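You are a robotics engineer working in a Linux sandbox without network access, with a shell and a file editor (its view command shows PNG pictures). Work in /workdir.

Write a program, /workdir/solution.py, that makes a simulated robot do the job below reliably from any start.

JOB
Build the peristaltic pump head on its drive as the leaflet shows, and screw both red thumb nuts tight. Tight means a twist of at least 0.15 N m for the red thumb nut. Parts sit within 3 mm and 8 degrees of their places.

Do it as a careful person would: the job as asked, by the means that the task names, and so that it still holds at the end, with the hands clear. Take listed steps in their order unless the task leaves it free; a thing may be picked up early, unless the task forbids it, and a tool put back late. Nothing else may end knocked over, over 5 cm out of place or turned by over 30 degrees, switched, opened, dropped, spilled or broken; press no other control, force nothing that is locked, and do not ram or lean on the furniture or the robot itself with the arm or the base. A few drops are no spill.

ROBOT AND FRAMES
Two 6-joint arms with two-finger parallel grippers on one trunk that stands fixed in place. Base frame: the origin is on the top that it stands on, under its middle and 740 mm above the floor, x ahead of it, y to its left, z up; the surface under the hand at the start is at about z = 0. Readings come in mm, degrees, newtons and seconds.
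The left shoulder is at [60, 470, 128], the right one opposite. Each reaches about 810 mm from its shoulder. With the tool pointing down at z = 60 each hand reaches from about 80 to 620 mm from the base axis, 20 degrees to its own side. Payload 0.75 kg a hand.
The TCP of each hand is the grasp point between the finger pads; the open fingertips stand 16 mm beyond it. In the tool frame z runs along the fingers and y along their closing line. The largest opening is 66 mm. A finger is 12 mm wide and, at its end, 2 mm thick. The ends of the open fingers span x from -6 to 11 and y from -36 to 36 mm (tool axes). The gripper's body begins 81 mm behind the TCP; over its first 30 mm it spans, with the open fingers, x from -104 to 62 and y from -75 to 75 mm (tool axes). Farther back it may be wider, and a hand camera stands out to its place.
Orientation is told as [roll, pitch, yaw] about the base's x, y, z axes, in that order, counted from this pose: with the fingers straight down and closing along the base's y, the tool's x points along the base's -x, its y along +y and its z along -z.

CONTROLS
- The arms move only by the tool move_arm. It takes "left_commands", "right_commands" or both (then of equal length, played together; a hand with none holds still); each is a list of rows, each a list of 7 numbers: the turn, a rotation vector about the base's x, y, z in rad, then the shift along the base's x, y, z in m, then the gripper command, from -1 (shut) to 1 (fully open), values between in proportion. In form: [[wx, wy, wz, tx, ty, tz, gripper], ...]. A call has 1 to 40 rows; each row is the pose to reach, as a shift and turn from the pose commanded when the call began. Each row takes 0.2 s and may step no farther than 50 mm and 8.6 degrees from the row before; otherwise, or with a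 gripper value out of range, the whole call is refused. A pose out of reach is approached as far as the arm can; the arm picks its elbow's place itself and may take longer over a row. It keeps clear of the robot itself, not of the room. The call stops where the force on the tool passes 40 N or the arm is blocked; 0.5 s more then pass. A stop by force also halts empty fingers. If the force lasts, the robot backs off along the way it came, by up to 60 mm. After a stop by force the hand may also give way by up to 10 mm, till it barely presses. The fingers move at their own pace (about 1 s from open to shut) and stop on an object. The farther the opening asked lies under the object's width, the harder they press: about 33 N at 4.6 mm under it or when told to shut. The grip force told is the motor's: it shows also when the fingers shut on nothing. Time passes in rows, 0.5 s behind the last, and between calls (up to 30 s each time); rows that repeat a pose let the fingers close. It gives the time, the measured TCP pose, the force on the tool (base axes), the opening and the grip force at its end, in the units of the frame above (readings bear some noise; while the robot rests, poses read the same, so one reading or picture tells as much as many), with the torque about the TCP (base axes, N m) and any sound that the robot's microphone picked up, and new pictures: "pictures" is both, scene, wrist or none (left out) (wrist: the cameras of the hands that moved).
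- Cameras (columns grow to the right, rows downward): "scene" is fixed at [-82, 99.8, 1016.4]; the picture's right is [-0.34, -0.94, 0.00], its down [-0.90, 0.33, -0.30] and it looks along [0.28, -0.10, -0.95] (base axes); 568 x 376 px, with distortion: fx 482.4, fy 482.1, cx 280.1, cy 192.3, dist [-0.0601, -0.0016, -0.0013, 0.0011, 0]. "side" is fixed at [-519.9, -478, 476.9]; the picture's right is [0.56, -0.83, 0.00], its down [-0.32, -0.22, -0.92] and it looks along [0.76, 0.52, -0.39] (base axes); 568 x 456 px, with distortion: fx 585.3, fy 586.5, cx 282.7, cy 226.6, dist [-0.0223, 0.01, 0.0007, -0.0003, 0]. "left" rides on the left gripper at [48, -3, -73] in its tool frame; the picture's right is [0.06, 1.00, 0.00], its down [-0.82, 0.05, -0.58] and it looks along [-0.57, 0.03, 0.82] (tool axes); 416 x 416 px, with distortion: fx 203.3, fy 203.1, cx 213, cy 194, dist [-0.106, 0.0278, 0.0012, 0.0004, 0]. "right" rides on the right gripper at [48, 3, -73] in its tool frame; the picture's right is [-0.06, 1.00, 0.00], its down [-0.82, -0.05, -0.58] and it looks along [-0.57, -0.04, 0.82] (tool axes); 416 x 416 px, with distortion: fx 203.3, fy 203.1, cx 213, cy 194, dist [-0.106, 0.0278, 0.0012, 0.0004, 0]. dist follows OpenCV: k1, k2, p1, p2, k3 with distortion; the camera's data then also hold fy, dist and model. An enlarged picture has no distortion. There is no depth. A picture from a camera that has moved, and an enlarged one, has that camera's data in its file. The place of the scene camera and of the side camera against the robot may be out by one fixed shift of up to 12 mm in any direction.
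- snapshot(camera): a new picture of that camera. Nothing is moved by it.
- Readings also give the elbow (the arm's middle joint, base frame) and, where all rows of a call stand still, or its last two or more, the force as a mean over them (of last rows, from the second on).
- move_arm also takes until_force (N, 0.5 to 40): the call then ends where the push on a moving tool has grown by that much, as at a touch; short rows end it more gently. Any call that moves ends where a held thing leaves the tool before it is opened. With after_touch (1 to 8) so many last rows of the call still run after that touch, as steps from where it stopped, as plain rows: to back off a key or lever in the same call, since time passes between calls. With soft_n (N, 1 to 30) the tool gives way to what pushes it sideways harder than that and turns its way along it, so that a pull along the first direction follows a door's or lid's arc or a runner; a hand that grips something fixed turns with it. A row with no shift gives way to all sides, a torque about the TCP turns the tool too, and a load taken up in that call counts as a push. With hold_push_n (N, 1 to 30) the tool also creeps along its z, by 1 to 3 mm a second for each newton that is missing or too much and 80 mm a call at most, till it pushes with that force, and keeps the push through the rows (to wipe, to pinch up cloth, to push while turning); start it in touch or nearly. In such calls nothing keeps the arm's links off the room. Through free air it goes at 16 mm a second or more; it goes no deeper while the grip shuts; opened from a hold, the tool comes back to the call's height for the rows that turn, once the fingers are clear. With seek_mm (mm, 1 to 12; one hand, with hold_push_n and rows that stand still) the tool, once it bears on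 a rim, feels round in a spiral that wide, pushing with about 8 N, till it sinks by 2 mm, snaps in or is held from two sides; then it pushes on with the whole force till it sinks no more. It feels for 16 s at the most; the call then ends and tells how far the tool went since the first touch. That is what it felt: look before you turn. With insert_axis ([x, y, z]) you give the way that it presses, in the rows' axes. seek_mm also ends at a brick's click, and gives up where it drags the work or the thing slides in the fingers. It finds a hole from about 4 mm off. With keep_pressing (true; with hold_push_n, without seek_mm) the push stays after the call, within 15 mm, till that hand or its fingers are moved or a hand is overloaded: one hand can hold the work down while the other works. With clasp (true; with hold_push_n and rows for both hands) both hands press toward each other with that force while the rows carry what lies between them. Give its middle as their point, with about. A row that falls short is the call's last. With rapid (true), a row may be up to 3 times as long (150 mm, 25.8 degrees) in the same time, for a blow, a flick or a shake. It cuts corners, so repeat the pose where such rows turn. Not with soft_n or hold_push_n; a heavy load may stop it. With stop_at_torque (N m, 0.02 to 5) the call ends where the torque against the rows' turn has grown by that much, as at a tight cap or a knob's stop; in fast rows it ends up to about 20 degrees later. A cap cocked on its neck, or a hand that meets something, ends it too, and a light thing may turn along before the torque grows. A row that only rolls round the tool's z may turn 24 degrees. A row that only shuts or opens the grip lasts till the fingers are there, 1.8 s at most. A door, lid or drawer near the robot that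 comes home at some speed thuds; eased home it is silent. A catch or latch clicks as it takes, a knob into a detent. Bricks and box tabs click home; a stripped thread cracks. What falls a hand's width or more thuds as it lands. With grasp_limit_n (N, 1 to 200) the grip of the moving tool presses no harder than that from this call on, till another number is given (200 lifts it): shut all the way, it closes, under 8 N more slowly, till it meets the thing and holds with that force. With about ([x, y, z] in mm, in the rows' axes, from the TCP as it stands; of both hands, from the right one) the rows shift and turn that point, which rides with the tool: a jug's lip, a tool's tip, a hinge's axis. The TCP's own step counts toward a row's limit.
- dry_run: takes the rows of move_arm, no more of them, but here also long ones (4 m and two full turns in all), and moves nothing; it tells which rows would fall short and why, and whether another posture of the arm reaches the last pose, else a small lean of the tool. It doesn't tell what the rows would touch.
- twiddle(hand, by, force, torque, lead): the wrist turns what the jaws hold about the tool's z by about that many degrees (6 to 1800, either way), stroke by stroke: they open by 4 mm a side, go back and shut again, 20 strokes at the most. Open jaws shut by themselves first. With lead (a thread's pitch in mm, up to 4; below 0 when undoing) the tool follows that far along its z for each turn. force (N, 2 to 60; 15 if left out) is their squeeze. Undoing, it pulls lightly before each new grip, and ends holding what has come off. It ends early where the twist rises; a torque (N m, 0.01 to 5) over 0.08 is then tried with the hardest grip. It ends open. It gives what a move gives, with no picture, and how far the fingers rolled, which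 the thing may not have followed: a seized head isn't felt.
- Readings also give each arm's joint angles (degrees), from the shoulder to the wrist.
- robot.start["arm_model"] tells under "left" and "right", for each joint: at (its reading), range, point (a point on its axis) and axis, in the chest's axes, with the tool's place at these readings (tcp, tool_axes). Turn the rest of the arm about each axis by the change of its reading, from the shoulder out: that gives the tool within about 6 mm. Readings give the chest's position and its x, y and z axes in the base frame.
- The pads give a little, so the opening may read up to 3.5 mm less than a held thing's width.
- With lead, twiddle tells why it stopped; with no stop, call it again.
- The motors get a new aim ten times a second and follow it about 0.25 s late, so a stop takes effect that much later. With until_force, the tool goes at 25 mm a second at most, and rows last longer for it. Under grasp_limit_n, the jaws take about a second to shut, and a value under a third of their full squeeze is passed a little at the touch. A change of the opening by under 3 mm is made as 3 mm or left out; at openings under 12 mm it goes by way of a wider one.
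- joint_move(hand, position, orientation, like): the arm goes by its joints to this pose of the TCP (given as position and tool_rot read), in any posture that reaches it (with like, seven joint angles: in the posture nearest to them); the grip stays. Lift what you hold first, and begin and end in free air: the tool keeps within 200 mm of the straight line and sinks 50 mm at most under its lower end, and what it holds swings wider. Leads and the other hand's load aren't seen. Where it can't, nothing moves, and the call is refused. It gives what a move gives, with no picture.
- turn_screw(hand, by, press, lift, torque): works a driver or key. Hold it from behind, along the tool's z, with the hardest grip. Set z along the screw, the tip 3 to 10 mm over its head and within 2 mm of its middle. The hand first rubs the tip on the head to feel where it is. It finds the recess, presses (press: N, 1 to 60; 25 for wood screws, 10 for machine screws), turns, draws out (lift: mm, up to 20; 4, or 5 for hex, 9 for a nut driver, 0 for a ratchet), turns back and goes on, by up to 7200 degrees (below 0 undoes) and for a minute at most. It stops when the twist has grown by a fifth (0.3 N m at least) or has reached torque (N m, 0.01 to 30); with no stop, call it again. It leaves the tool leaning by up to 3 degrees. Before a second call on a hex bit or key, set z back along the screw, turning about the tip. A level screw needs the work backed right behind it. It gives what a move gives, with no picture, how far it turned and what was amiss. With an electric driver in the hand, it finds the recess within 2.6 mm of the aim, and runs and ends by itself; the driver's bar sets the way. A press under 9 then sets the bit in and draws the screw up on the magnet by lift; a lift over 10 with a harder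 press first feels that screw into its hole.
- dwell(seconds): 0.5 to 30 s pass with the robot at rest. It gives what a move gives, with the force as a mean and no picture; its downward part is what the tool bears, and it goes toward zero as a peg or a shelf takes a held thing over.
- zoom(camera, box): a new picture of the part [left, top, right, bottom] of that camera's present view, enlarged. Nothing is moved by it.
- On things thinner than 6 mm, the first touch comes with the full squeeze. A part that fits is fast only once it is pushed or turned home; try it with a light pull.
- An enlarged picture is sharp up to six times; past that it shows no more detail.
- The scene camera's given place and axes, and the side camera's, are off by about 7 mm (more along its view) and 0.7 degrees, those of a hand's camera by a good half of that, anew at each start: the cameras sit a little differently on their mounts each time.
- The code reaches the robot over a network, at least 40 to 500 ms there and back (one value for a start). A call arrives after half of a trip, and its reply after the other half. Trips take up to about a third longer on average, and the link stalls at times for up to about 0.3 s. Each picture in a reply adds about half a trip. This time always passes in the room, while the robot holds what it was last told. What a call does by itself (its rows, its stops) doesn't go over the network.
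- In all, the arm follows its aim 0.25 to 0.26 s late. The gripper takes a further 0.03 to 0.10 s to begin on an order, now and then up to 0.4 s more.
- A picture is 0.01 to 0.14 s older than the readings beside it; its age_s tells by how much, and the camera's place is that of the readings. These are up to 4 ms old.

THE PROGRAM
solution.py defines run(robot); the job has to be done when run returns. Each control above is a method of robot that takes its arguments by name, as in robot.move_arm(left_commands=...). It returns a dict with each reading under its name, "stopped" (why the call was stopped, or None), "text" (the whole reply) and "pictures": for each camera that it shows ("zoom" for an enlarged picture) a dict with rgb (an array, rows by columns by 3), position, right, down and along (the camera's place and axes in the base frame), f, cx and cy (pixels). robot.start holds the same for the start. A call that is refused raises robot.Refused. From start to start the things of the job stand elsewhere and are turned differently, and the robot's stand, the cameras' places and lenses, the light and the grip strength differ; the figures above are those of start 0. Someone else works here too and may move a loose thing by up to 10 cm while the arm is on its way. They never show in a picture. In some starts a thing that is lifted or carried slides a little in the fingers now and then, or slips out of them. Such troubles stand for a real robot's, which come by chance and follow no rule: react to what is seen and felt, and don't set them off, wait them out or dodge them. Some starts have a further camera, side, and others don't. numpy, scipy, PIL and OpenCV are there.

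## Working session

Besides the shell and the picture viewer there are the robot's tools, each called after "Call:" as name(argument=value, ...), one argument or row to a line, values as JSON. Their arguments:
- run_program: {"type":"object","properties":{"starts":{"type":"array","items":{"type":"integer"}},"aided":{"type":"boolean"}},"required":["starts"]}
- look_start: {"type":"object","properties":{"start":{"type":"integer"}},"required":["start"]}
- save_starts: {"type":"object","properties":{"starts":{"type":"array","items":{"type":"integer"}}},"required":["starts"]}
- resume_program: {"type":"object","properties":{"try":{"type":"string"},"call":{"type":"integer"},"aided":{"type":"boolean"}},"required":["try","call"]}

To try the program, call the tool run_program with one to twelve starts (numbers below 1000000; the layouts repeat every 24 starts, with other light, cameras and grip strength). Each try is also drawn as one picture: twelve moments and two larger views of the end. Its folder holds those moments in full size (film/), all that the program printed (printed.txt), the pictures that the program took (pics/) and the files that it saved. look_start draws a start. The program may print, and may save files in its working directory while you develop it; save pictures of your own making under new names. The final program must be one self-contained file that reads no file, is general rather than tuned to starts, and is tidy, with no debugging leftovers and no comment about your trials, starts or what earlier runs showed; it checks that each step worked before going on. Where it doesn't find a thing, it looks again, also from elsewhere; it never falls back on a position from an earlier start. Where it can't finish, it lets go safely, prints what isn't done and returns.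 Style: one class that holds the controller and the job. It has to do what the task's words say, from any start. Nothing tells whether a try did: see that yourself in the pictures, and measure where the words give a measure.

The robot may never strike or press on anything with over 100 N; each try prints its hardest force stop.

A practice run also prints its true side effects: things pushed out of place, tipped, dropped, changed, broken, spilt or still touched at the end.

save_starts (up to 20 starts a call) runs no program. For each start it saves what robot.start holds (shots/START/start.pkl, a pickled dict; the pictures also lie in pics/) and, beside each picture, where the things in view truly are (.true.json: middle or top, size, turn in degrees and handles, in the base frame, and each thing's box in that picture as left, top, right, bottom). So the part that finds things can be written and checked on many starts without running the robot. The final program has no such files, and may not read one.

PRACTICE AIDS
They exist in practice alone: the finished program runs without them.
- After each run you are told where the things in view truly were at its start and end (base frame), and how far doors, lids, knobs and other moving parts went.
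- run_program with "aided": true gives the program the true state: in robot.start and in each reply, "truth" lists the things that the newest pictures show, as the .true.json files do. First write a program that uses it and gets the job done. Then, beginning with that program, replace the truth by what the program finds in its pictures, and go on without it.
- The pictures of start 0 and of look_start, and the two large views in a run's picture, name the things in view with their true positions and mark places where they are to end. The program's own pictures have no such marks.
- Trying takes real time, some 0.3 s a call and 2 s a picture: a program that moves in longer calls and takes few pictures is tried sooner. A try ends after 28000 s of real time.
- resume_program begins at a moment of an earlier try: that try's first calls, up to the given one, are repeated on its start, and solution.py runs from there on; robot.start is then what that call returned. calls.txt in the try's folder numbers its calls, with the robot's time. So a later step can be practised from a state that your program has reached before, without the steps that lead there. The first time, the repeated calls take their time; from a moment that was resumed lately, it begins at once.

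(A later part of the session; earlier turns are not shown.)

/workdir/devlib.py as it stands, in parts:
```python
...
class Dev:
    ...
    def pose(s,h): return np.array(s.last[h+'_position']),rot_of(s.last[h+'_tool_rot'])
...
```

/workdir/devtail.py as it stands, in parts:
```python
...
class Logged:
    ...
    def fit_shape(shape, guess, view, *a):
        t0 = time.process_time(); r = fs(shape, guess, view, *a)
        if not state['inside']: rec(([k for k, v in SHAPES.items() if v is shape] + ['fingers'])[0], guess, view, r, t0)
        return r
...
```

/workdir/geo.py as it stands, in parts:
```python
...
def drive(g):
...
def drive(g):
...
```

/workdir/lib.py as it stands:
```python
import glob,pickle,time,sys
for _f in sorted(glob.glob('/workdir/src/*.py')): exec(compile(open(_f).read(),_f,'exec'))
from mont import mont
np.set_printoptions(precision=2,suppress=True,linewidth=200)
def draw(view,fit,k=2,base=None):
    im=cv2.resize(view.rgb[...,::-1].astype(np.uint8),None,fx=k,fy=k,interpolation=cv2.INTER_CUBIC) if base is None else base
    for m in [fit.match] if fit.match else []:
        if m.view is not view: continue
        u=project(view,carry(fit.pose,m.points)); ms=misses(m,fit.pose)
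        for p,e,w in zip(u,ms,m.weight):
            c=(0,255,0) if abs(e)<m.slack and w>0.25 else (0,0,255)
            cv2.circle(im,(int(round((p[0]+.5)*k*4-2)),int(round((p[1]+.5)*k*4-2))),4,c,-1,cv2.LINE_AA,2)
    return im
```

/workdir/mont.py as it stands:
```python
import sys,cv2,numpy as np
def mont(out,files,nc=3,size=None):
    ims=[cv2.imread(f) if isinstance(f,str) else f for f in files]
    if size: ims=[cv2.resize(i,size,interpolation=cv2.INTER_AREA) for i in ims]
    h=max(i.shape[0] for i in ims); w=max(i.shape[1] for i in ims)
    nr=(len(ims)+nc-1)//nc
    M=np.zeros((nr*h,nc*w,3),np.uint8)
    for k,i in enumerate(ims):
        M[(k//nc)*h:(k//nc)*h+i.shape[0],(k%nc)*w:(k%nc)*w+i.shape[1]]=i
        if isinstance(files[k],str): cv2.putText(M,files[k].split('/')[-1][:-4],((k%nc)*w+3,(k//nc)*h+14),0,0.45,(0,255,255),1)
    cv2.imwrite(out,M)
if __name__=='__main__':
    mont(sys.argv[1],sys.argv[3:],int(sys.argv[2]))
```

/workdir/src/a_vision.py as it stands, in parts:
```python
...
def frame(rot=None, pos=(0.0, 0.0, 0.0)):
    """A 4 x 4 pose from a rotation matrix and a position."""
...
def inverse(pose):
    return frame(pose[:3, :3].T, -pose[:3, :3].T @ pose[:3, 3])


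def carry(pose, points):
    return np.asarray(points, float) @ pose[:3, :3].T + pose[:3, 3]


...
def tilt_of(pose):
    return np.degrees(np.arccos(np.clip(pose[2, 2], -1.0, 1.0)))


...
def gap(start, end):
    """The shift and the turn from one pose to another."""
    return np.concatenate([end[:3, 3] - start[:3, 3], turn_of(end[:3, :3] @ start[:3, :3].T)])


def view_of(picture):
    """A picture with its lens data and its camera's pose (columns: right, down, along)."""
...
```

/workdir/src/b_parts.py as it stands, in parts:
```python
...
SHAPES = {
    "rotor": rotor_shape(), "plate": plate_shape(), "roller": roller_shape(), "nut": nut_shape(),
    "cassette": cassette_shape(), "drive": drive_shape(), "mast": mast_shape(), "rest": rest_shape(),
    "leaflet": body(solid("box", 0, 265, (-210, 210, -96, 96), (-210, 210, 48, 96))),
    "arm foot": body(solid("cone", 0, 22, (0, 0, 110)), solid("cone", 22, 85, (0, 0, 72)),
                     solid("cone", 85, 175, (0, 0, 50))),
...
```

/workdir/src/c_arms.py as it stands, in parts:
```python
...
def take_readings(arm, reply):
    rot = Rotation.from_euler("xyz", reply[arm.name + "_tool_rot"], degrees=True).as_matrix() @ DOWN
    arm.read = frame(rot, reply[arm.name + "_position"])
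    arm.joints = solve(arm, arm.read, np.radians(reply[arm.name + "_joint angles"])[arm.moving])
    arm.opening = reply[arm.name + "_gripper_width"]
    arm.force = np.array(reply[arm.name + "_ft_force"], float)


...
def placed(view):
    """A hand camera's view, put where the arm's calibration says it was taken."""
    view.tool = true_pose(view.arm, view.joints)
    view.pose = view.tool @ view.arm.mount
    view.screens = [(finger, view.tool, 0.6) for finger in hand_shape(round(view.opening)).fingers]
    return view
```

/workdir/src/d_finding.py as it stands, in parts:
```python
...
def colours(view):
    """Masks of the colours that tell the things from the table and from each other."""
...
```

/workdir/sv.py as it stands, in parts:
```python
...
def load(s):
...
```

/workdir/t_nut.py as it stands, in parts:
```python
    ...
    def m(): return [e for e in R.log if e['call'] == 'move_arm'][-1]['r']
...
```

Call:
resume_program(
  try="020_start1",
  call=366,
  aided=true,
)

```text
start 1: the program ran to its end; ended at 626 s after 40 calls; force stops 0; side effects: none; picture: runs/021_start1/film.png
truly, at the start (base frame, mm): pump drive middle [247.0, -5.0, 58.0], turned 26.0 degrees; rotor middle [215.0, -365.0, 16.0], turned -124.0 degrees; rotor plate middle [202.0, -268.0, 22.0], turned -90.0 degrees; roller middle [90.0, -323.0, 10.0], turned 140.0 degrees; roller middle [283.0, -145.0, 10.0], turned -154.0 degrees; roller middle [116.0, -174.0, 10.0], turned -144.0 degrees; roller middle [94.0, 42.0, 10.0], turned 89.0 degrees; tube cassette middle [259.0, 295.0, 13.0], turned 41.0 degrees; red thumb nut middle [181.0, 175.0, 7.0], turned 104.0 degrees; red thumb nut middle [28.0, 210.0, 7.0], turned -43.0 degrees; pump head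 leaflet middle [505.0, 72.0, 133.0], turned -90.0 degrees; rotor rest middle [201.0, -224.0, 9.0], turned -90.0 degrees
truly, at the end (base frame, mm): pump drive middle [246.0, -5.0, 58.0], turned 26.0 degrees; rotor middle [252.0, -17.0, 85.0], turned 115.0 degrees; rotor plate middle [253.0, -17.0, 99.0], turned -155.0 degrees; roller middle [261.0, -36.0, 85.0], turned 6.0 degrees; roller middle [233.0, -26.0, 85.0], turned -144.0 degrees; roller middle [244.0, 2.0, 85.0], turned -50.0 degrees; roller middle [271.0, -9.0, 85.0], turned 52.0 degrees; tube cassette middle [246.0, -5.0, 79.0], turned 25.0 degrees; red thumb nut middle [225.0, 40.0, 99.0], turned 3.0 degrees; red thumb nut middle [28.0, 210.0, 7.0], turned -43.0 degrees; pump head leaflet middle [505.0, 72.0, 133.0], turned -90.0 degrees; rotor rest middle [201.0, -223.0, 9.0], turned -90.0 degrees
```

```bash
cd /workdir; cut -c1-220 runs/021_start1/trace.txt | sed 's/  */ /g' | grep -v "mv [12] went" | head -70
```

```text
 2 ROLL 60.0 -> 59.2 M [-0.09, 0.01, 0.0] F [ 0.4 1.9 -2.7] w 28.7 g 0.1 []
 2 >settle L [225.5 39. 110.5] 0.6
 7 TRUTH [([246.0, -5.0, 58.0], 26.0), ([225.0, 40.0, 99.0], 37.0)]
 8 ROLL 54.0 -> 54.9 M [0.09, -0.01, 0.11] F [ 1.4 -5.3 -3.3] w 18.8 g 11.8 []
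 9 ROLL 48.0 -> 48.0 M [0.07, -0.06, 0.17] F [ 2.2 -6.3 -3.4] w 18.8 g 11.8 []
 10 ROLL 42.0 -> 42.3 M [-0.18, -0.08, 0.12] F [ 0.3 -3.1 -0.2] w 19.1 g 12.1 []
 11 ROLL 36.0 -> 36.0 M [-0.18, -0.1, 0.16] F [ 0.1 -3.7 0.4] w 19.1 g 13.8 []
 12 ROLL 30.0 -> 30.0 M [-0.2, -0.01, 0.15] F [ 0.5 -4. 0.2] w 19.1 g 13.8 []
 13 ROLL 24.0 -> 23.7 M [-0.16, -0.08, 0.05] F [ 1.5 -4.4 0. ] w 19.1 g 12.4 []
 14 ROLL 18.0 -> 18.3 M [0.0, -0.01, 0.12] F [ 0.9 -5.7 0.2] w 19.1 g 11.8 []
 15 ROLL 12.0 -> 12.0 M [-0.23, -0.05, 0.14] F [-0.7 -1.6 -1.2] w 19.1 g 13.0 []
 16 ROLL 6.0 -> 5.8 M [-0.07, 0.0, 0.12] F [ 1.5 -7.1 -0.6] w 19.1 g 12.8 []
 17 ROLL 0.0 -> 0.2 M [-0.25, -0.01, 0.16] F [-1.1 -2.8 -0.7] w 19.1 g 12.9 []
 18 TRUTH [([246.0, -5.0, 58.0], 26.0), ([225.0, 40.0, 99.0], 19.0)]
 20 ROLL 60.0 -> 59.1 M [-0.16, -0.08, -0.01] F [ 0.2 -0.4 -2.6] w 29.0 g 0.1 []
 20 >settle L [225.5 39. 110.5] 0.6
 24 TRUTH [([246.0, -5.0, 58.0], 26.0), ([225.0, 40.0, 99.0], 19.0)]
 25 ROLL 57.0 -> 57.9 M [0.2, -0.12, 0.23] F [ 1.4 -3.6 -0.1] w 18.8 g 31.1 []
 26 ROLL 54.0 -> 54.6 M [-0.04, -0.05, 0.25] F [ 0.4 -3.1 -0.7] w 18.8 g 31.6 []
 27 ROLL 51.0 -> 50.7 M [-0.14, -0.07, 0.22] F [-0.6 0.5 -0.2] w 18.8 g 31.5 []
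 28 ROLL 48.0 -> 47.8 M [-0.15, -0.08, 0.18] F [-1.2 0.3 0.5] w 18.8 g 31.4 []
 29 ROLL 45.0 -> 44.8 M [-0.18, -0.08, 0.18] F [-2.2 1.2 -0.2] w 18.5 g 30.9 []
 30 ROLL 42.0 -> 42.3 M [-0.22, -0.09, 0.25] F [-1. -0.2 -1. ] w 18.5 g 31.0 []
 31 ROLL 39.0 -> 39.5 M [0.06, 0.05, 0.27] F [ 0.6 -4.8 0.2] w 18.5 g 30.9 []
 32 ROLL 36.0 -> 36.4 M [-0.2, -0.14, 0.27] F [-2.3 1.2 0.6] w 18.5 g 30.9 []
 33 ROLL 33.0 -> 33.4 M [0.16, 0.09, 0.34] F [ 0.6 -5. -0.3] w 18.5 g 31.1 []
 34 ROLL 30.0 -> 30.2 M [0.19, 0.06, 0.37] F [ 0.9 -7.7 2.9] w 18.5 g 31.2 []
 35 ROLL 27.0 -> 27.4 M [-0.14, -0.12, 0.35] F [-0.3 -2.8 -0.1] w 18.5 g 31.3 []
 36 ROLL 24.0 -> 24.2 M [-0.18, -0.13, 0.37] F [-2.6 0.7 0. ] w 18.5 g 30.7 []
 37 ROLL 21.0 -> 21.1 M [0.17, 0.09, 0.36] F [-0.6 -4.8 1.3] w 18.8 g 31.1 []
 38 TRUTH [([246.0, -5.0, 58.0], 26.0), ([225.0, 40.0, 99.0], 3.0)]
 40 TRUTH [([246.0, -5.0, 58.0], 26.0), ([225.0, 40.0, 99.0], 3.0)]
 40 cpu 1
```

```bash
cd /workdir
ls *.py | tr '\n' ' '; python3 - <<'E'
import pickle, numpy as np, cv2
ims=[]
for run,n in (('005_start0',None),('005_start24',None),('006_start1',None),('006_start6',None)):
    log=pickle.load(open('runs/%s/log.pkl'%run,'rb'))
    c=[(i,e.get('tag')) for i,e in enumerate(log) if 'cassette' in str(e.get('tag'))]
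    print(run,c[:8], list(log[c[0][0]].keys()))
E
```

```text
devextra.py devlib.py devtail.py dr.py dr2.py dr3.py dr4.py exp.py fitpics.py fr.py fr2.py g1.py g2.py g3.py g4.py g5.py g6.py g7.py geo.py h1.py h10.py h2.py h3.py h4.py h5.py h6.py h7.py h8.py h9.py k1.py k10.py k2.py k3.py k4.py k5.py k6.py k7.py k8.py k9.py kin.py lay.py lib.py mont.py p1.py plot.py q1.py q2.py q3.py q4.py q5.py solution.py sv.py t1.py t2.py t3.py t_dry.py t_fric.py t_nut.py 005_start0 [(69, 'view_cassette'), (70, 'zoom_cassette'), (72, 'view_cassette'), (73, 'zoom_cassette'), (75, 'view_cassette'), (76, 'zoom_cassette'), (78, 'view_cassette'), (79, 'zoom_cassette')] ['tag', 'r', 'hand', 'd', 'w']
005_start24 [(69, 'view_cassette'), (70, 'zoom_cassette'), (72, 'view_cassette'), (73, 'zoom_cassette'), (75, 'view_cassette'), (76, 'zoom_cassette'), (78, 'view_cassette'), (79, 'zoom_cassette')] ['tag', 'r', 'hand', 'd', 'w']
006_start1 [(42, 'view_cassette'), (43, 'zoom_cassette'), (45, 'view_cassette'), (46, 'zoom_cassette'), (48, 'view_cassette'), (49, 'zoom_cassette')] ['tag', 'r', 'hand', 'd', 'w']
006_start6 [(42, 'view_cassette'), (43, 'zoom_cassette'), (45, 'view_cassette'), (46, 'zoom_cassette'), (48, 'view_cassette'), (49, 'zoom_cassette')] ['tag', 'r', 'hand', 'd', 'w']
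```

```bash
cd /workdir && python3 - <<'E'
import pickle, numpy as np, cv2
ims=[]
log=pickle.load(open('runs/005_start0/log.pkl','rb'))
for i in (70,73,76,79): ims.append(cv2.resize(log[i]['r']['pictures']['zoom']['rgb'][:,:,::-1].astype(np.uint8),(500,500),interpolation=cv2.INTER_CUBIC))
log=pickle.load(open('runs/014_start6/log.pkl','rb'))
for n in (265,268):
    e=[e for e in log if e.get('n')==n and 'r' in e][0]; ims.append(cv2.resize(e['r']['pictures']['zoom']['rgb'][:,:,::-1].astype(np.uint8),(500,500),interpolation=cv2.INTER_CUBIC))
ims=[(255*(i/255.)**.7).astype(np.uint8) for i in ims]
cv2.imwrite('/tmp/a.png',np.vstack([np.hstack(ims[:3]),np.hstack(ims[3:])]))
E
```

```text
(no output)
```

View /tmp/a.png

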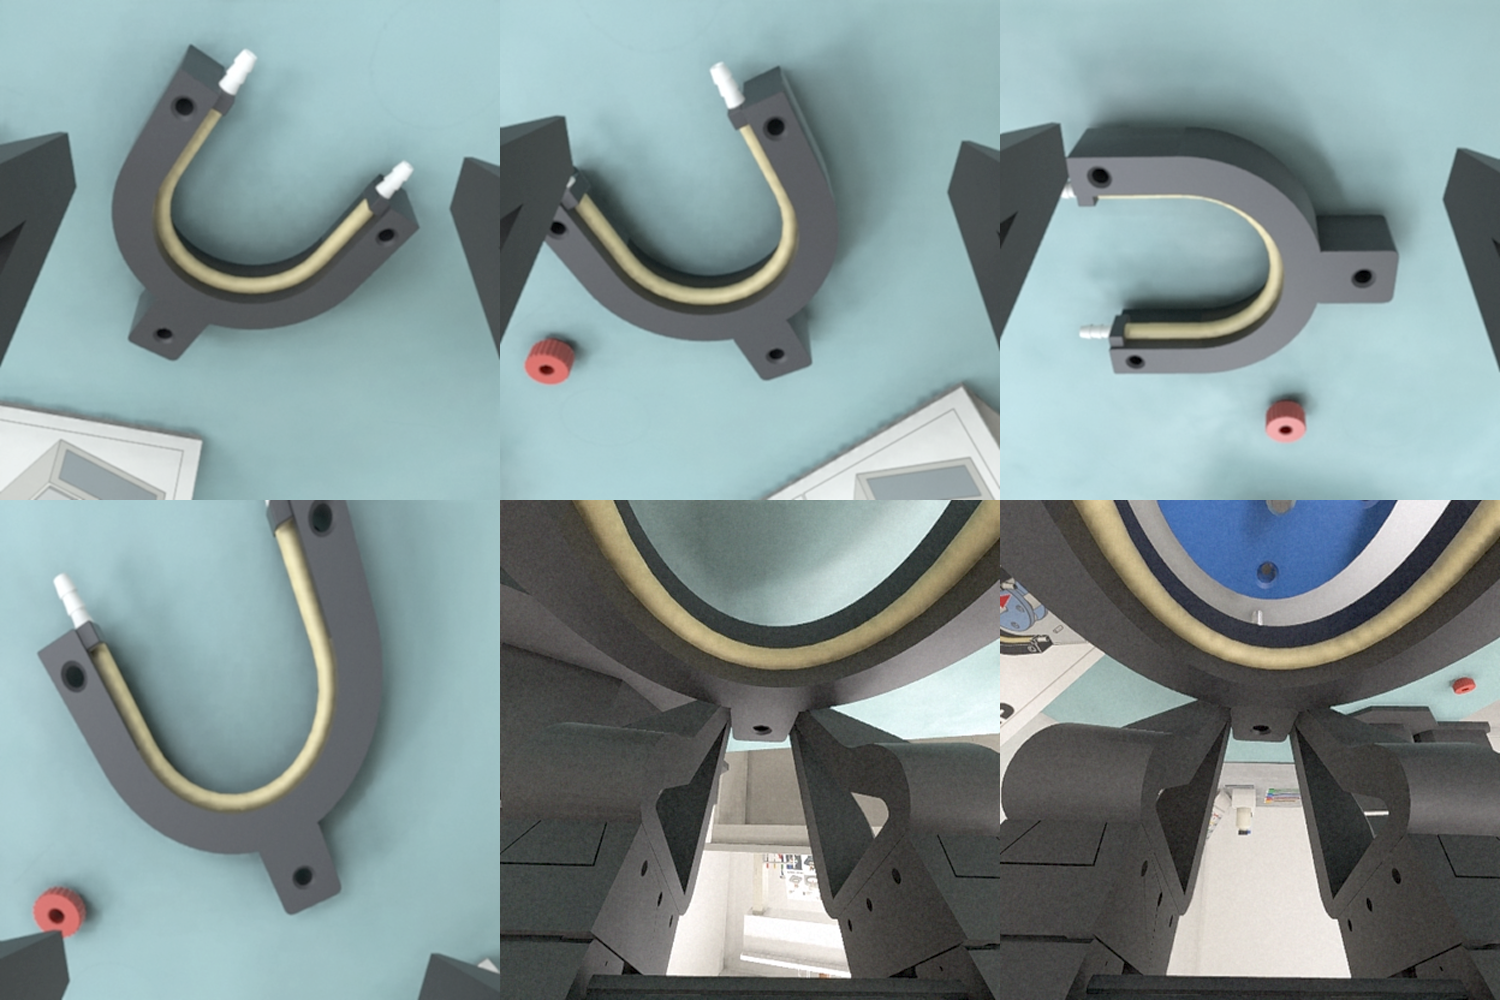

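```bash
cd /workdir && cat > m1.py <<'E'
import sys
from lib import *
run=sys.argv[1]
log=pickle.load(open('runs/%s/log.pkl'%run,'rb')); st=pickle.load(open('runs/%s/state.pkl'%run,'rb'))
print([(t.kind,t.pose[:3,3].round(),round(tilt_of(t.pose))) for t in st['things']])
ims=[]
for n in sys.argv[2:]:
    e=[e for e in log if e.get('n')==int(n) and 'r' in e][0]; name=e['k']['camera']
    v=view_of(list(e['r']['pictures'].values())[0]); v.arm=[a for a in st['arms'] if a.name==name][0]
    c=colours(v); m=np.zeros(v.rgb.shape,np.uint8)
    for k,col in dict(table=(60,90,60),dark=(40,40,40),light=(255,255,255),blue=(255,80,0),red=(0,0,255),brass=(0,255,255)).items(): m[c[k]]=col
    ims.append(np.vstack([v.rgb[...,::-1].astype(np.uint8),m]))
cv2.imwrite('/tmp/a.png',np.hstack(ims))
E
grep -n "snapshot" runs/014_start6/calls.txt | head -12 | tr '\n' ' '; python3 m1.py 014_start6 5 16 40
```

```text
5:5 10.0 s snapshot 7:7 12.9 s snapshot 16:16 33.6 s snapshot 18:18 36.5 s snapshot 25:25 61.3 s snapshot 27:27 64.3 s snapshot 30:30 70.5 s snapshot 32:32 76.1 s snapshot 34:34 80.5 s snapshot 36:36 83.6 s snapshot 38:38 86.7 s snapshot 40:40 94.2 s snapshot [('mast', array([ 6., -2.,  1.]), 0), ('arm foot', array([  58., -471.,    0.]), 0), ('arm foot', array([ 62., 471.,   0.]), 0), ('drive', array([270., 102.,  -1.]), 1), ('leaflet', array([468.,   4.,   0.]), 0), ('rest', array([ 168., -216.,   -2.]), 0), ('nut', array([ 22., 306.,  -6.]), 1), ('nut', array([ 56., 165.,  -4.]), 1), ('roller', array([ -61., -285.,    9.]), 87), ('roller', array([ 132., -292.,    1.]), 0), ('rotor', array([270., 101.,  68.]), 0), ('roller', array([249., 102.,  74.]), 1), ('roller', array([271., 123.,  74.]), 0), ('roller', array([290., 100.,  74.]), 0), ('roller', array([267.,  81.,  74.]), 0),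 ('plate', array([270., 102.,  93.]), 0)]
```

View /tmp/a.png

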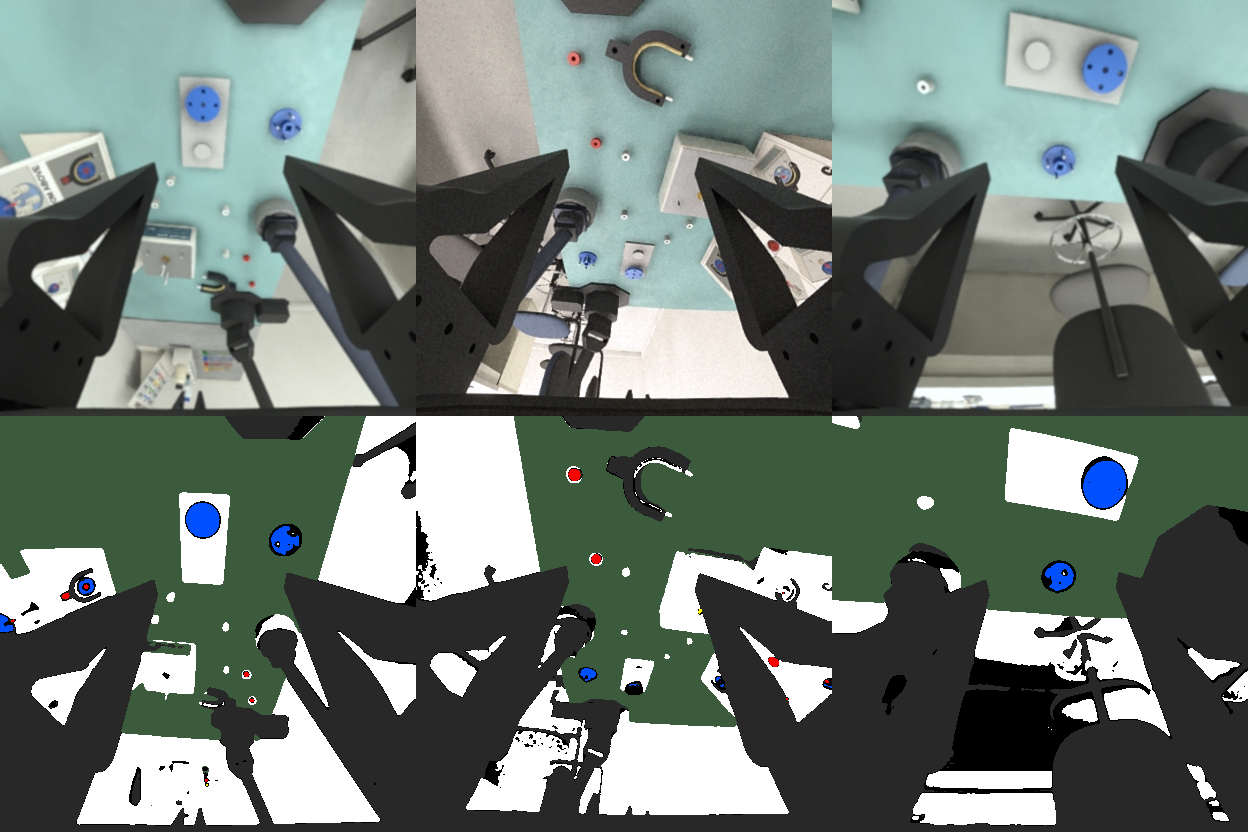

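```bash
cd /workdir && cat > n1.py <<'E'
import sys
from lib import *
d,extra=pickle.load(open('runs/014_start1/ckpt_311.pkl','rb')); arm=[a for a in d['arms'] if a.name=='left'][0]; drive=d['drive']
ims=[]
def views(run):
    log=pickle.load(open('runs/%s/log.pkl'%run,'rb'))
    for e in log:
        if 'r' in e and 'left_position' in e['r']: take_readings(arm,e['r'])
        if e['call']=='zoom':
            v=view_of(e['r']['pictures']['zoom']); v.arm,v.joints,v.opening=arm,arm.joints,arm.opening; placed(v)
            yield e['n'],v,[t for t in e['r']['truth'] if 'nut' in t['name'] and t['centre'][2]>50][0]
for run in ('020_start1','021_start1'):
  for n,v,t in views(run):
    if run=='020_start1' and n==61: continue
    g=drive.pose@frame(None,(0,64,t['centre'][2]-7))
    f=fit_shape(SHAPES['nut'],g,v,(3,2,1,.6),(2,2,3,2,2,3)); f2=fit_shape(SHAPES['nut'],g,v,(3,2,1,.6),(.3,.3,3,.5,.5,3))
    print(run,n,t['centre'][2],'%.2f/%d'%(f.share,f.count),gap(g,f.pose)*[1,1,1,57,57,57],f.error[:3],'| %.2f'%f2.share,gap(g,f2.pose)[:3],'tool frame',carry(inverse(v.tool),f.pose[:3,3]),v.opening)
    if (run,n) in (('020_start1',3),('020_start1',48),('021_start1',40)): ims.append(draw(v,f,3)[200:900,300:850])
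cv2.imwrite('/tmp/a.png',np.hstack(ims))
E
OMP_NUM_THREADS=1 python3 n1.py
```

```text
020_start1 3 106.0 0.88/53 [-0.25 -0.14 -1.65 -0.11 -0.37 -0.01] [0.3  0.34 0.51] | 0.81 [-0.17  0.02 -1.33] tool frame [-0.22  0.09 20.98] 18.5
020_start1 5 105.0 0.81/52 [-1.04  0.61 -1.86 -0.18 -0.8  -0.02] [0.3  0.3  0.48] | 0.50 [-0.25 -0.01  0.5 ] tool frame [-0.38 -0.08 21.28] 18.8
020_start1 12 104.0 0.88/56 [-0.86  0.66 -1.91 -0.19 -1.04 -0.02] [0.31 0.31 0.49] | 0.53 [-0.2   0.    0.44] tool frame [-0.02  0.02 21.33] 18.8
020_start1 17 103.0 0.90/57 [-0.87  0.65 -1.74 -0.74 -1.08 -0.03] [0.3  0.3  0.48] | 0.57 [-0.17  0.05  0.77] tool frame [-0.23  0.03 21.09] 18.8
020_start1 24 102.0 0.85/55 [-0.71  0.5  -1.75 -0.48 -0.83 -0.03] [0.29 0.28 0.5 ] | 0.70 [-0.24  0.11 -0.33] tool frame [-0.83 -0.04 25.52] 19.1
020_start1 31 102.0 0.84/54 [-0.8   0.65 -2.24 -0.66 -1.06 -0.03] [0.3  0.31 0.49] | 0.55 [-0.1   0.02  0.37] tool frame [-0.08  0.03 21.62] 19.1
020_start1 37 101.0 0.78/50 [-0.73  0.63 -1.98 -0.4  -1.85 -0.01] [0.3  0.31 0.47] | 0.60 [-0.13  0.03  0.49] tool frame [ 0.58  0.07 20.34] 18.8
020_start1 48 100.0 0.81/52 [-0.86  0.62 -2.03 -0.75 -1.06 -0.03] [0.29 0.28 0.47] | 0.56 [-0.22  0.02  0.41] tool frame [ 0.37  0.01 22.19] 18.8
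020_start1 55 99.0 0.88/56 [-0.95  0.56 -1.69 -1.26 -1.2  -0.04] [0.31 0.29 0.5 ] | 0.48 [-0.13  0.18 -0.02] tool frame [-1.3   0.08 22.71] 18.8
021_start1 7 99.0 0.92/59 [ 0.03  0.45 -1.75  0.08  1.14  0.02] [0.33 0.25 0.49] | 0.83 [ 0.11  0.25 -1.68] tool frame [ 1.72  0.06 21.14] 19.1
021_start1 18 99.0 0.95/62 [-0.23  0.21 -1.23  0.98  0.32  0.02] [0.25 0.33 0.5 ] | 0.94 [-0.09 -0.04 -1.42] tool frame [ 1.52  0.2  21.79] 19.1
021_start1 24 99.0 0.95/60 [ 0.07  0.41 -1.88 -0.26  1.21  0.02] [0.31 0.26 0.47] | 0.79 [ 0.09  0.31 -1.72] tool frame [ 2.34  0.03 21.1 ] 18.8
021_start1 38 99.0 0.98/63 [ 0.05  0.28 -1.59  0.64  0.58  0.02] [0.26 0.3  0.48] | 1.00 [ 0.09  0.1  -1.6 ] tool frame [ 2.14  0.23 21.11] 18.8
021_start1 40 99.0 0.94/94 [-0.64  0.5  -1.01  0.59  0.98  0.03] [0.21 0.24 0.36] | 0.90 [-0.16  0.09 -1.72] tool frame [ 2.31 -1.22 19.93] 28.7
```

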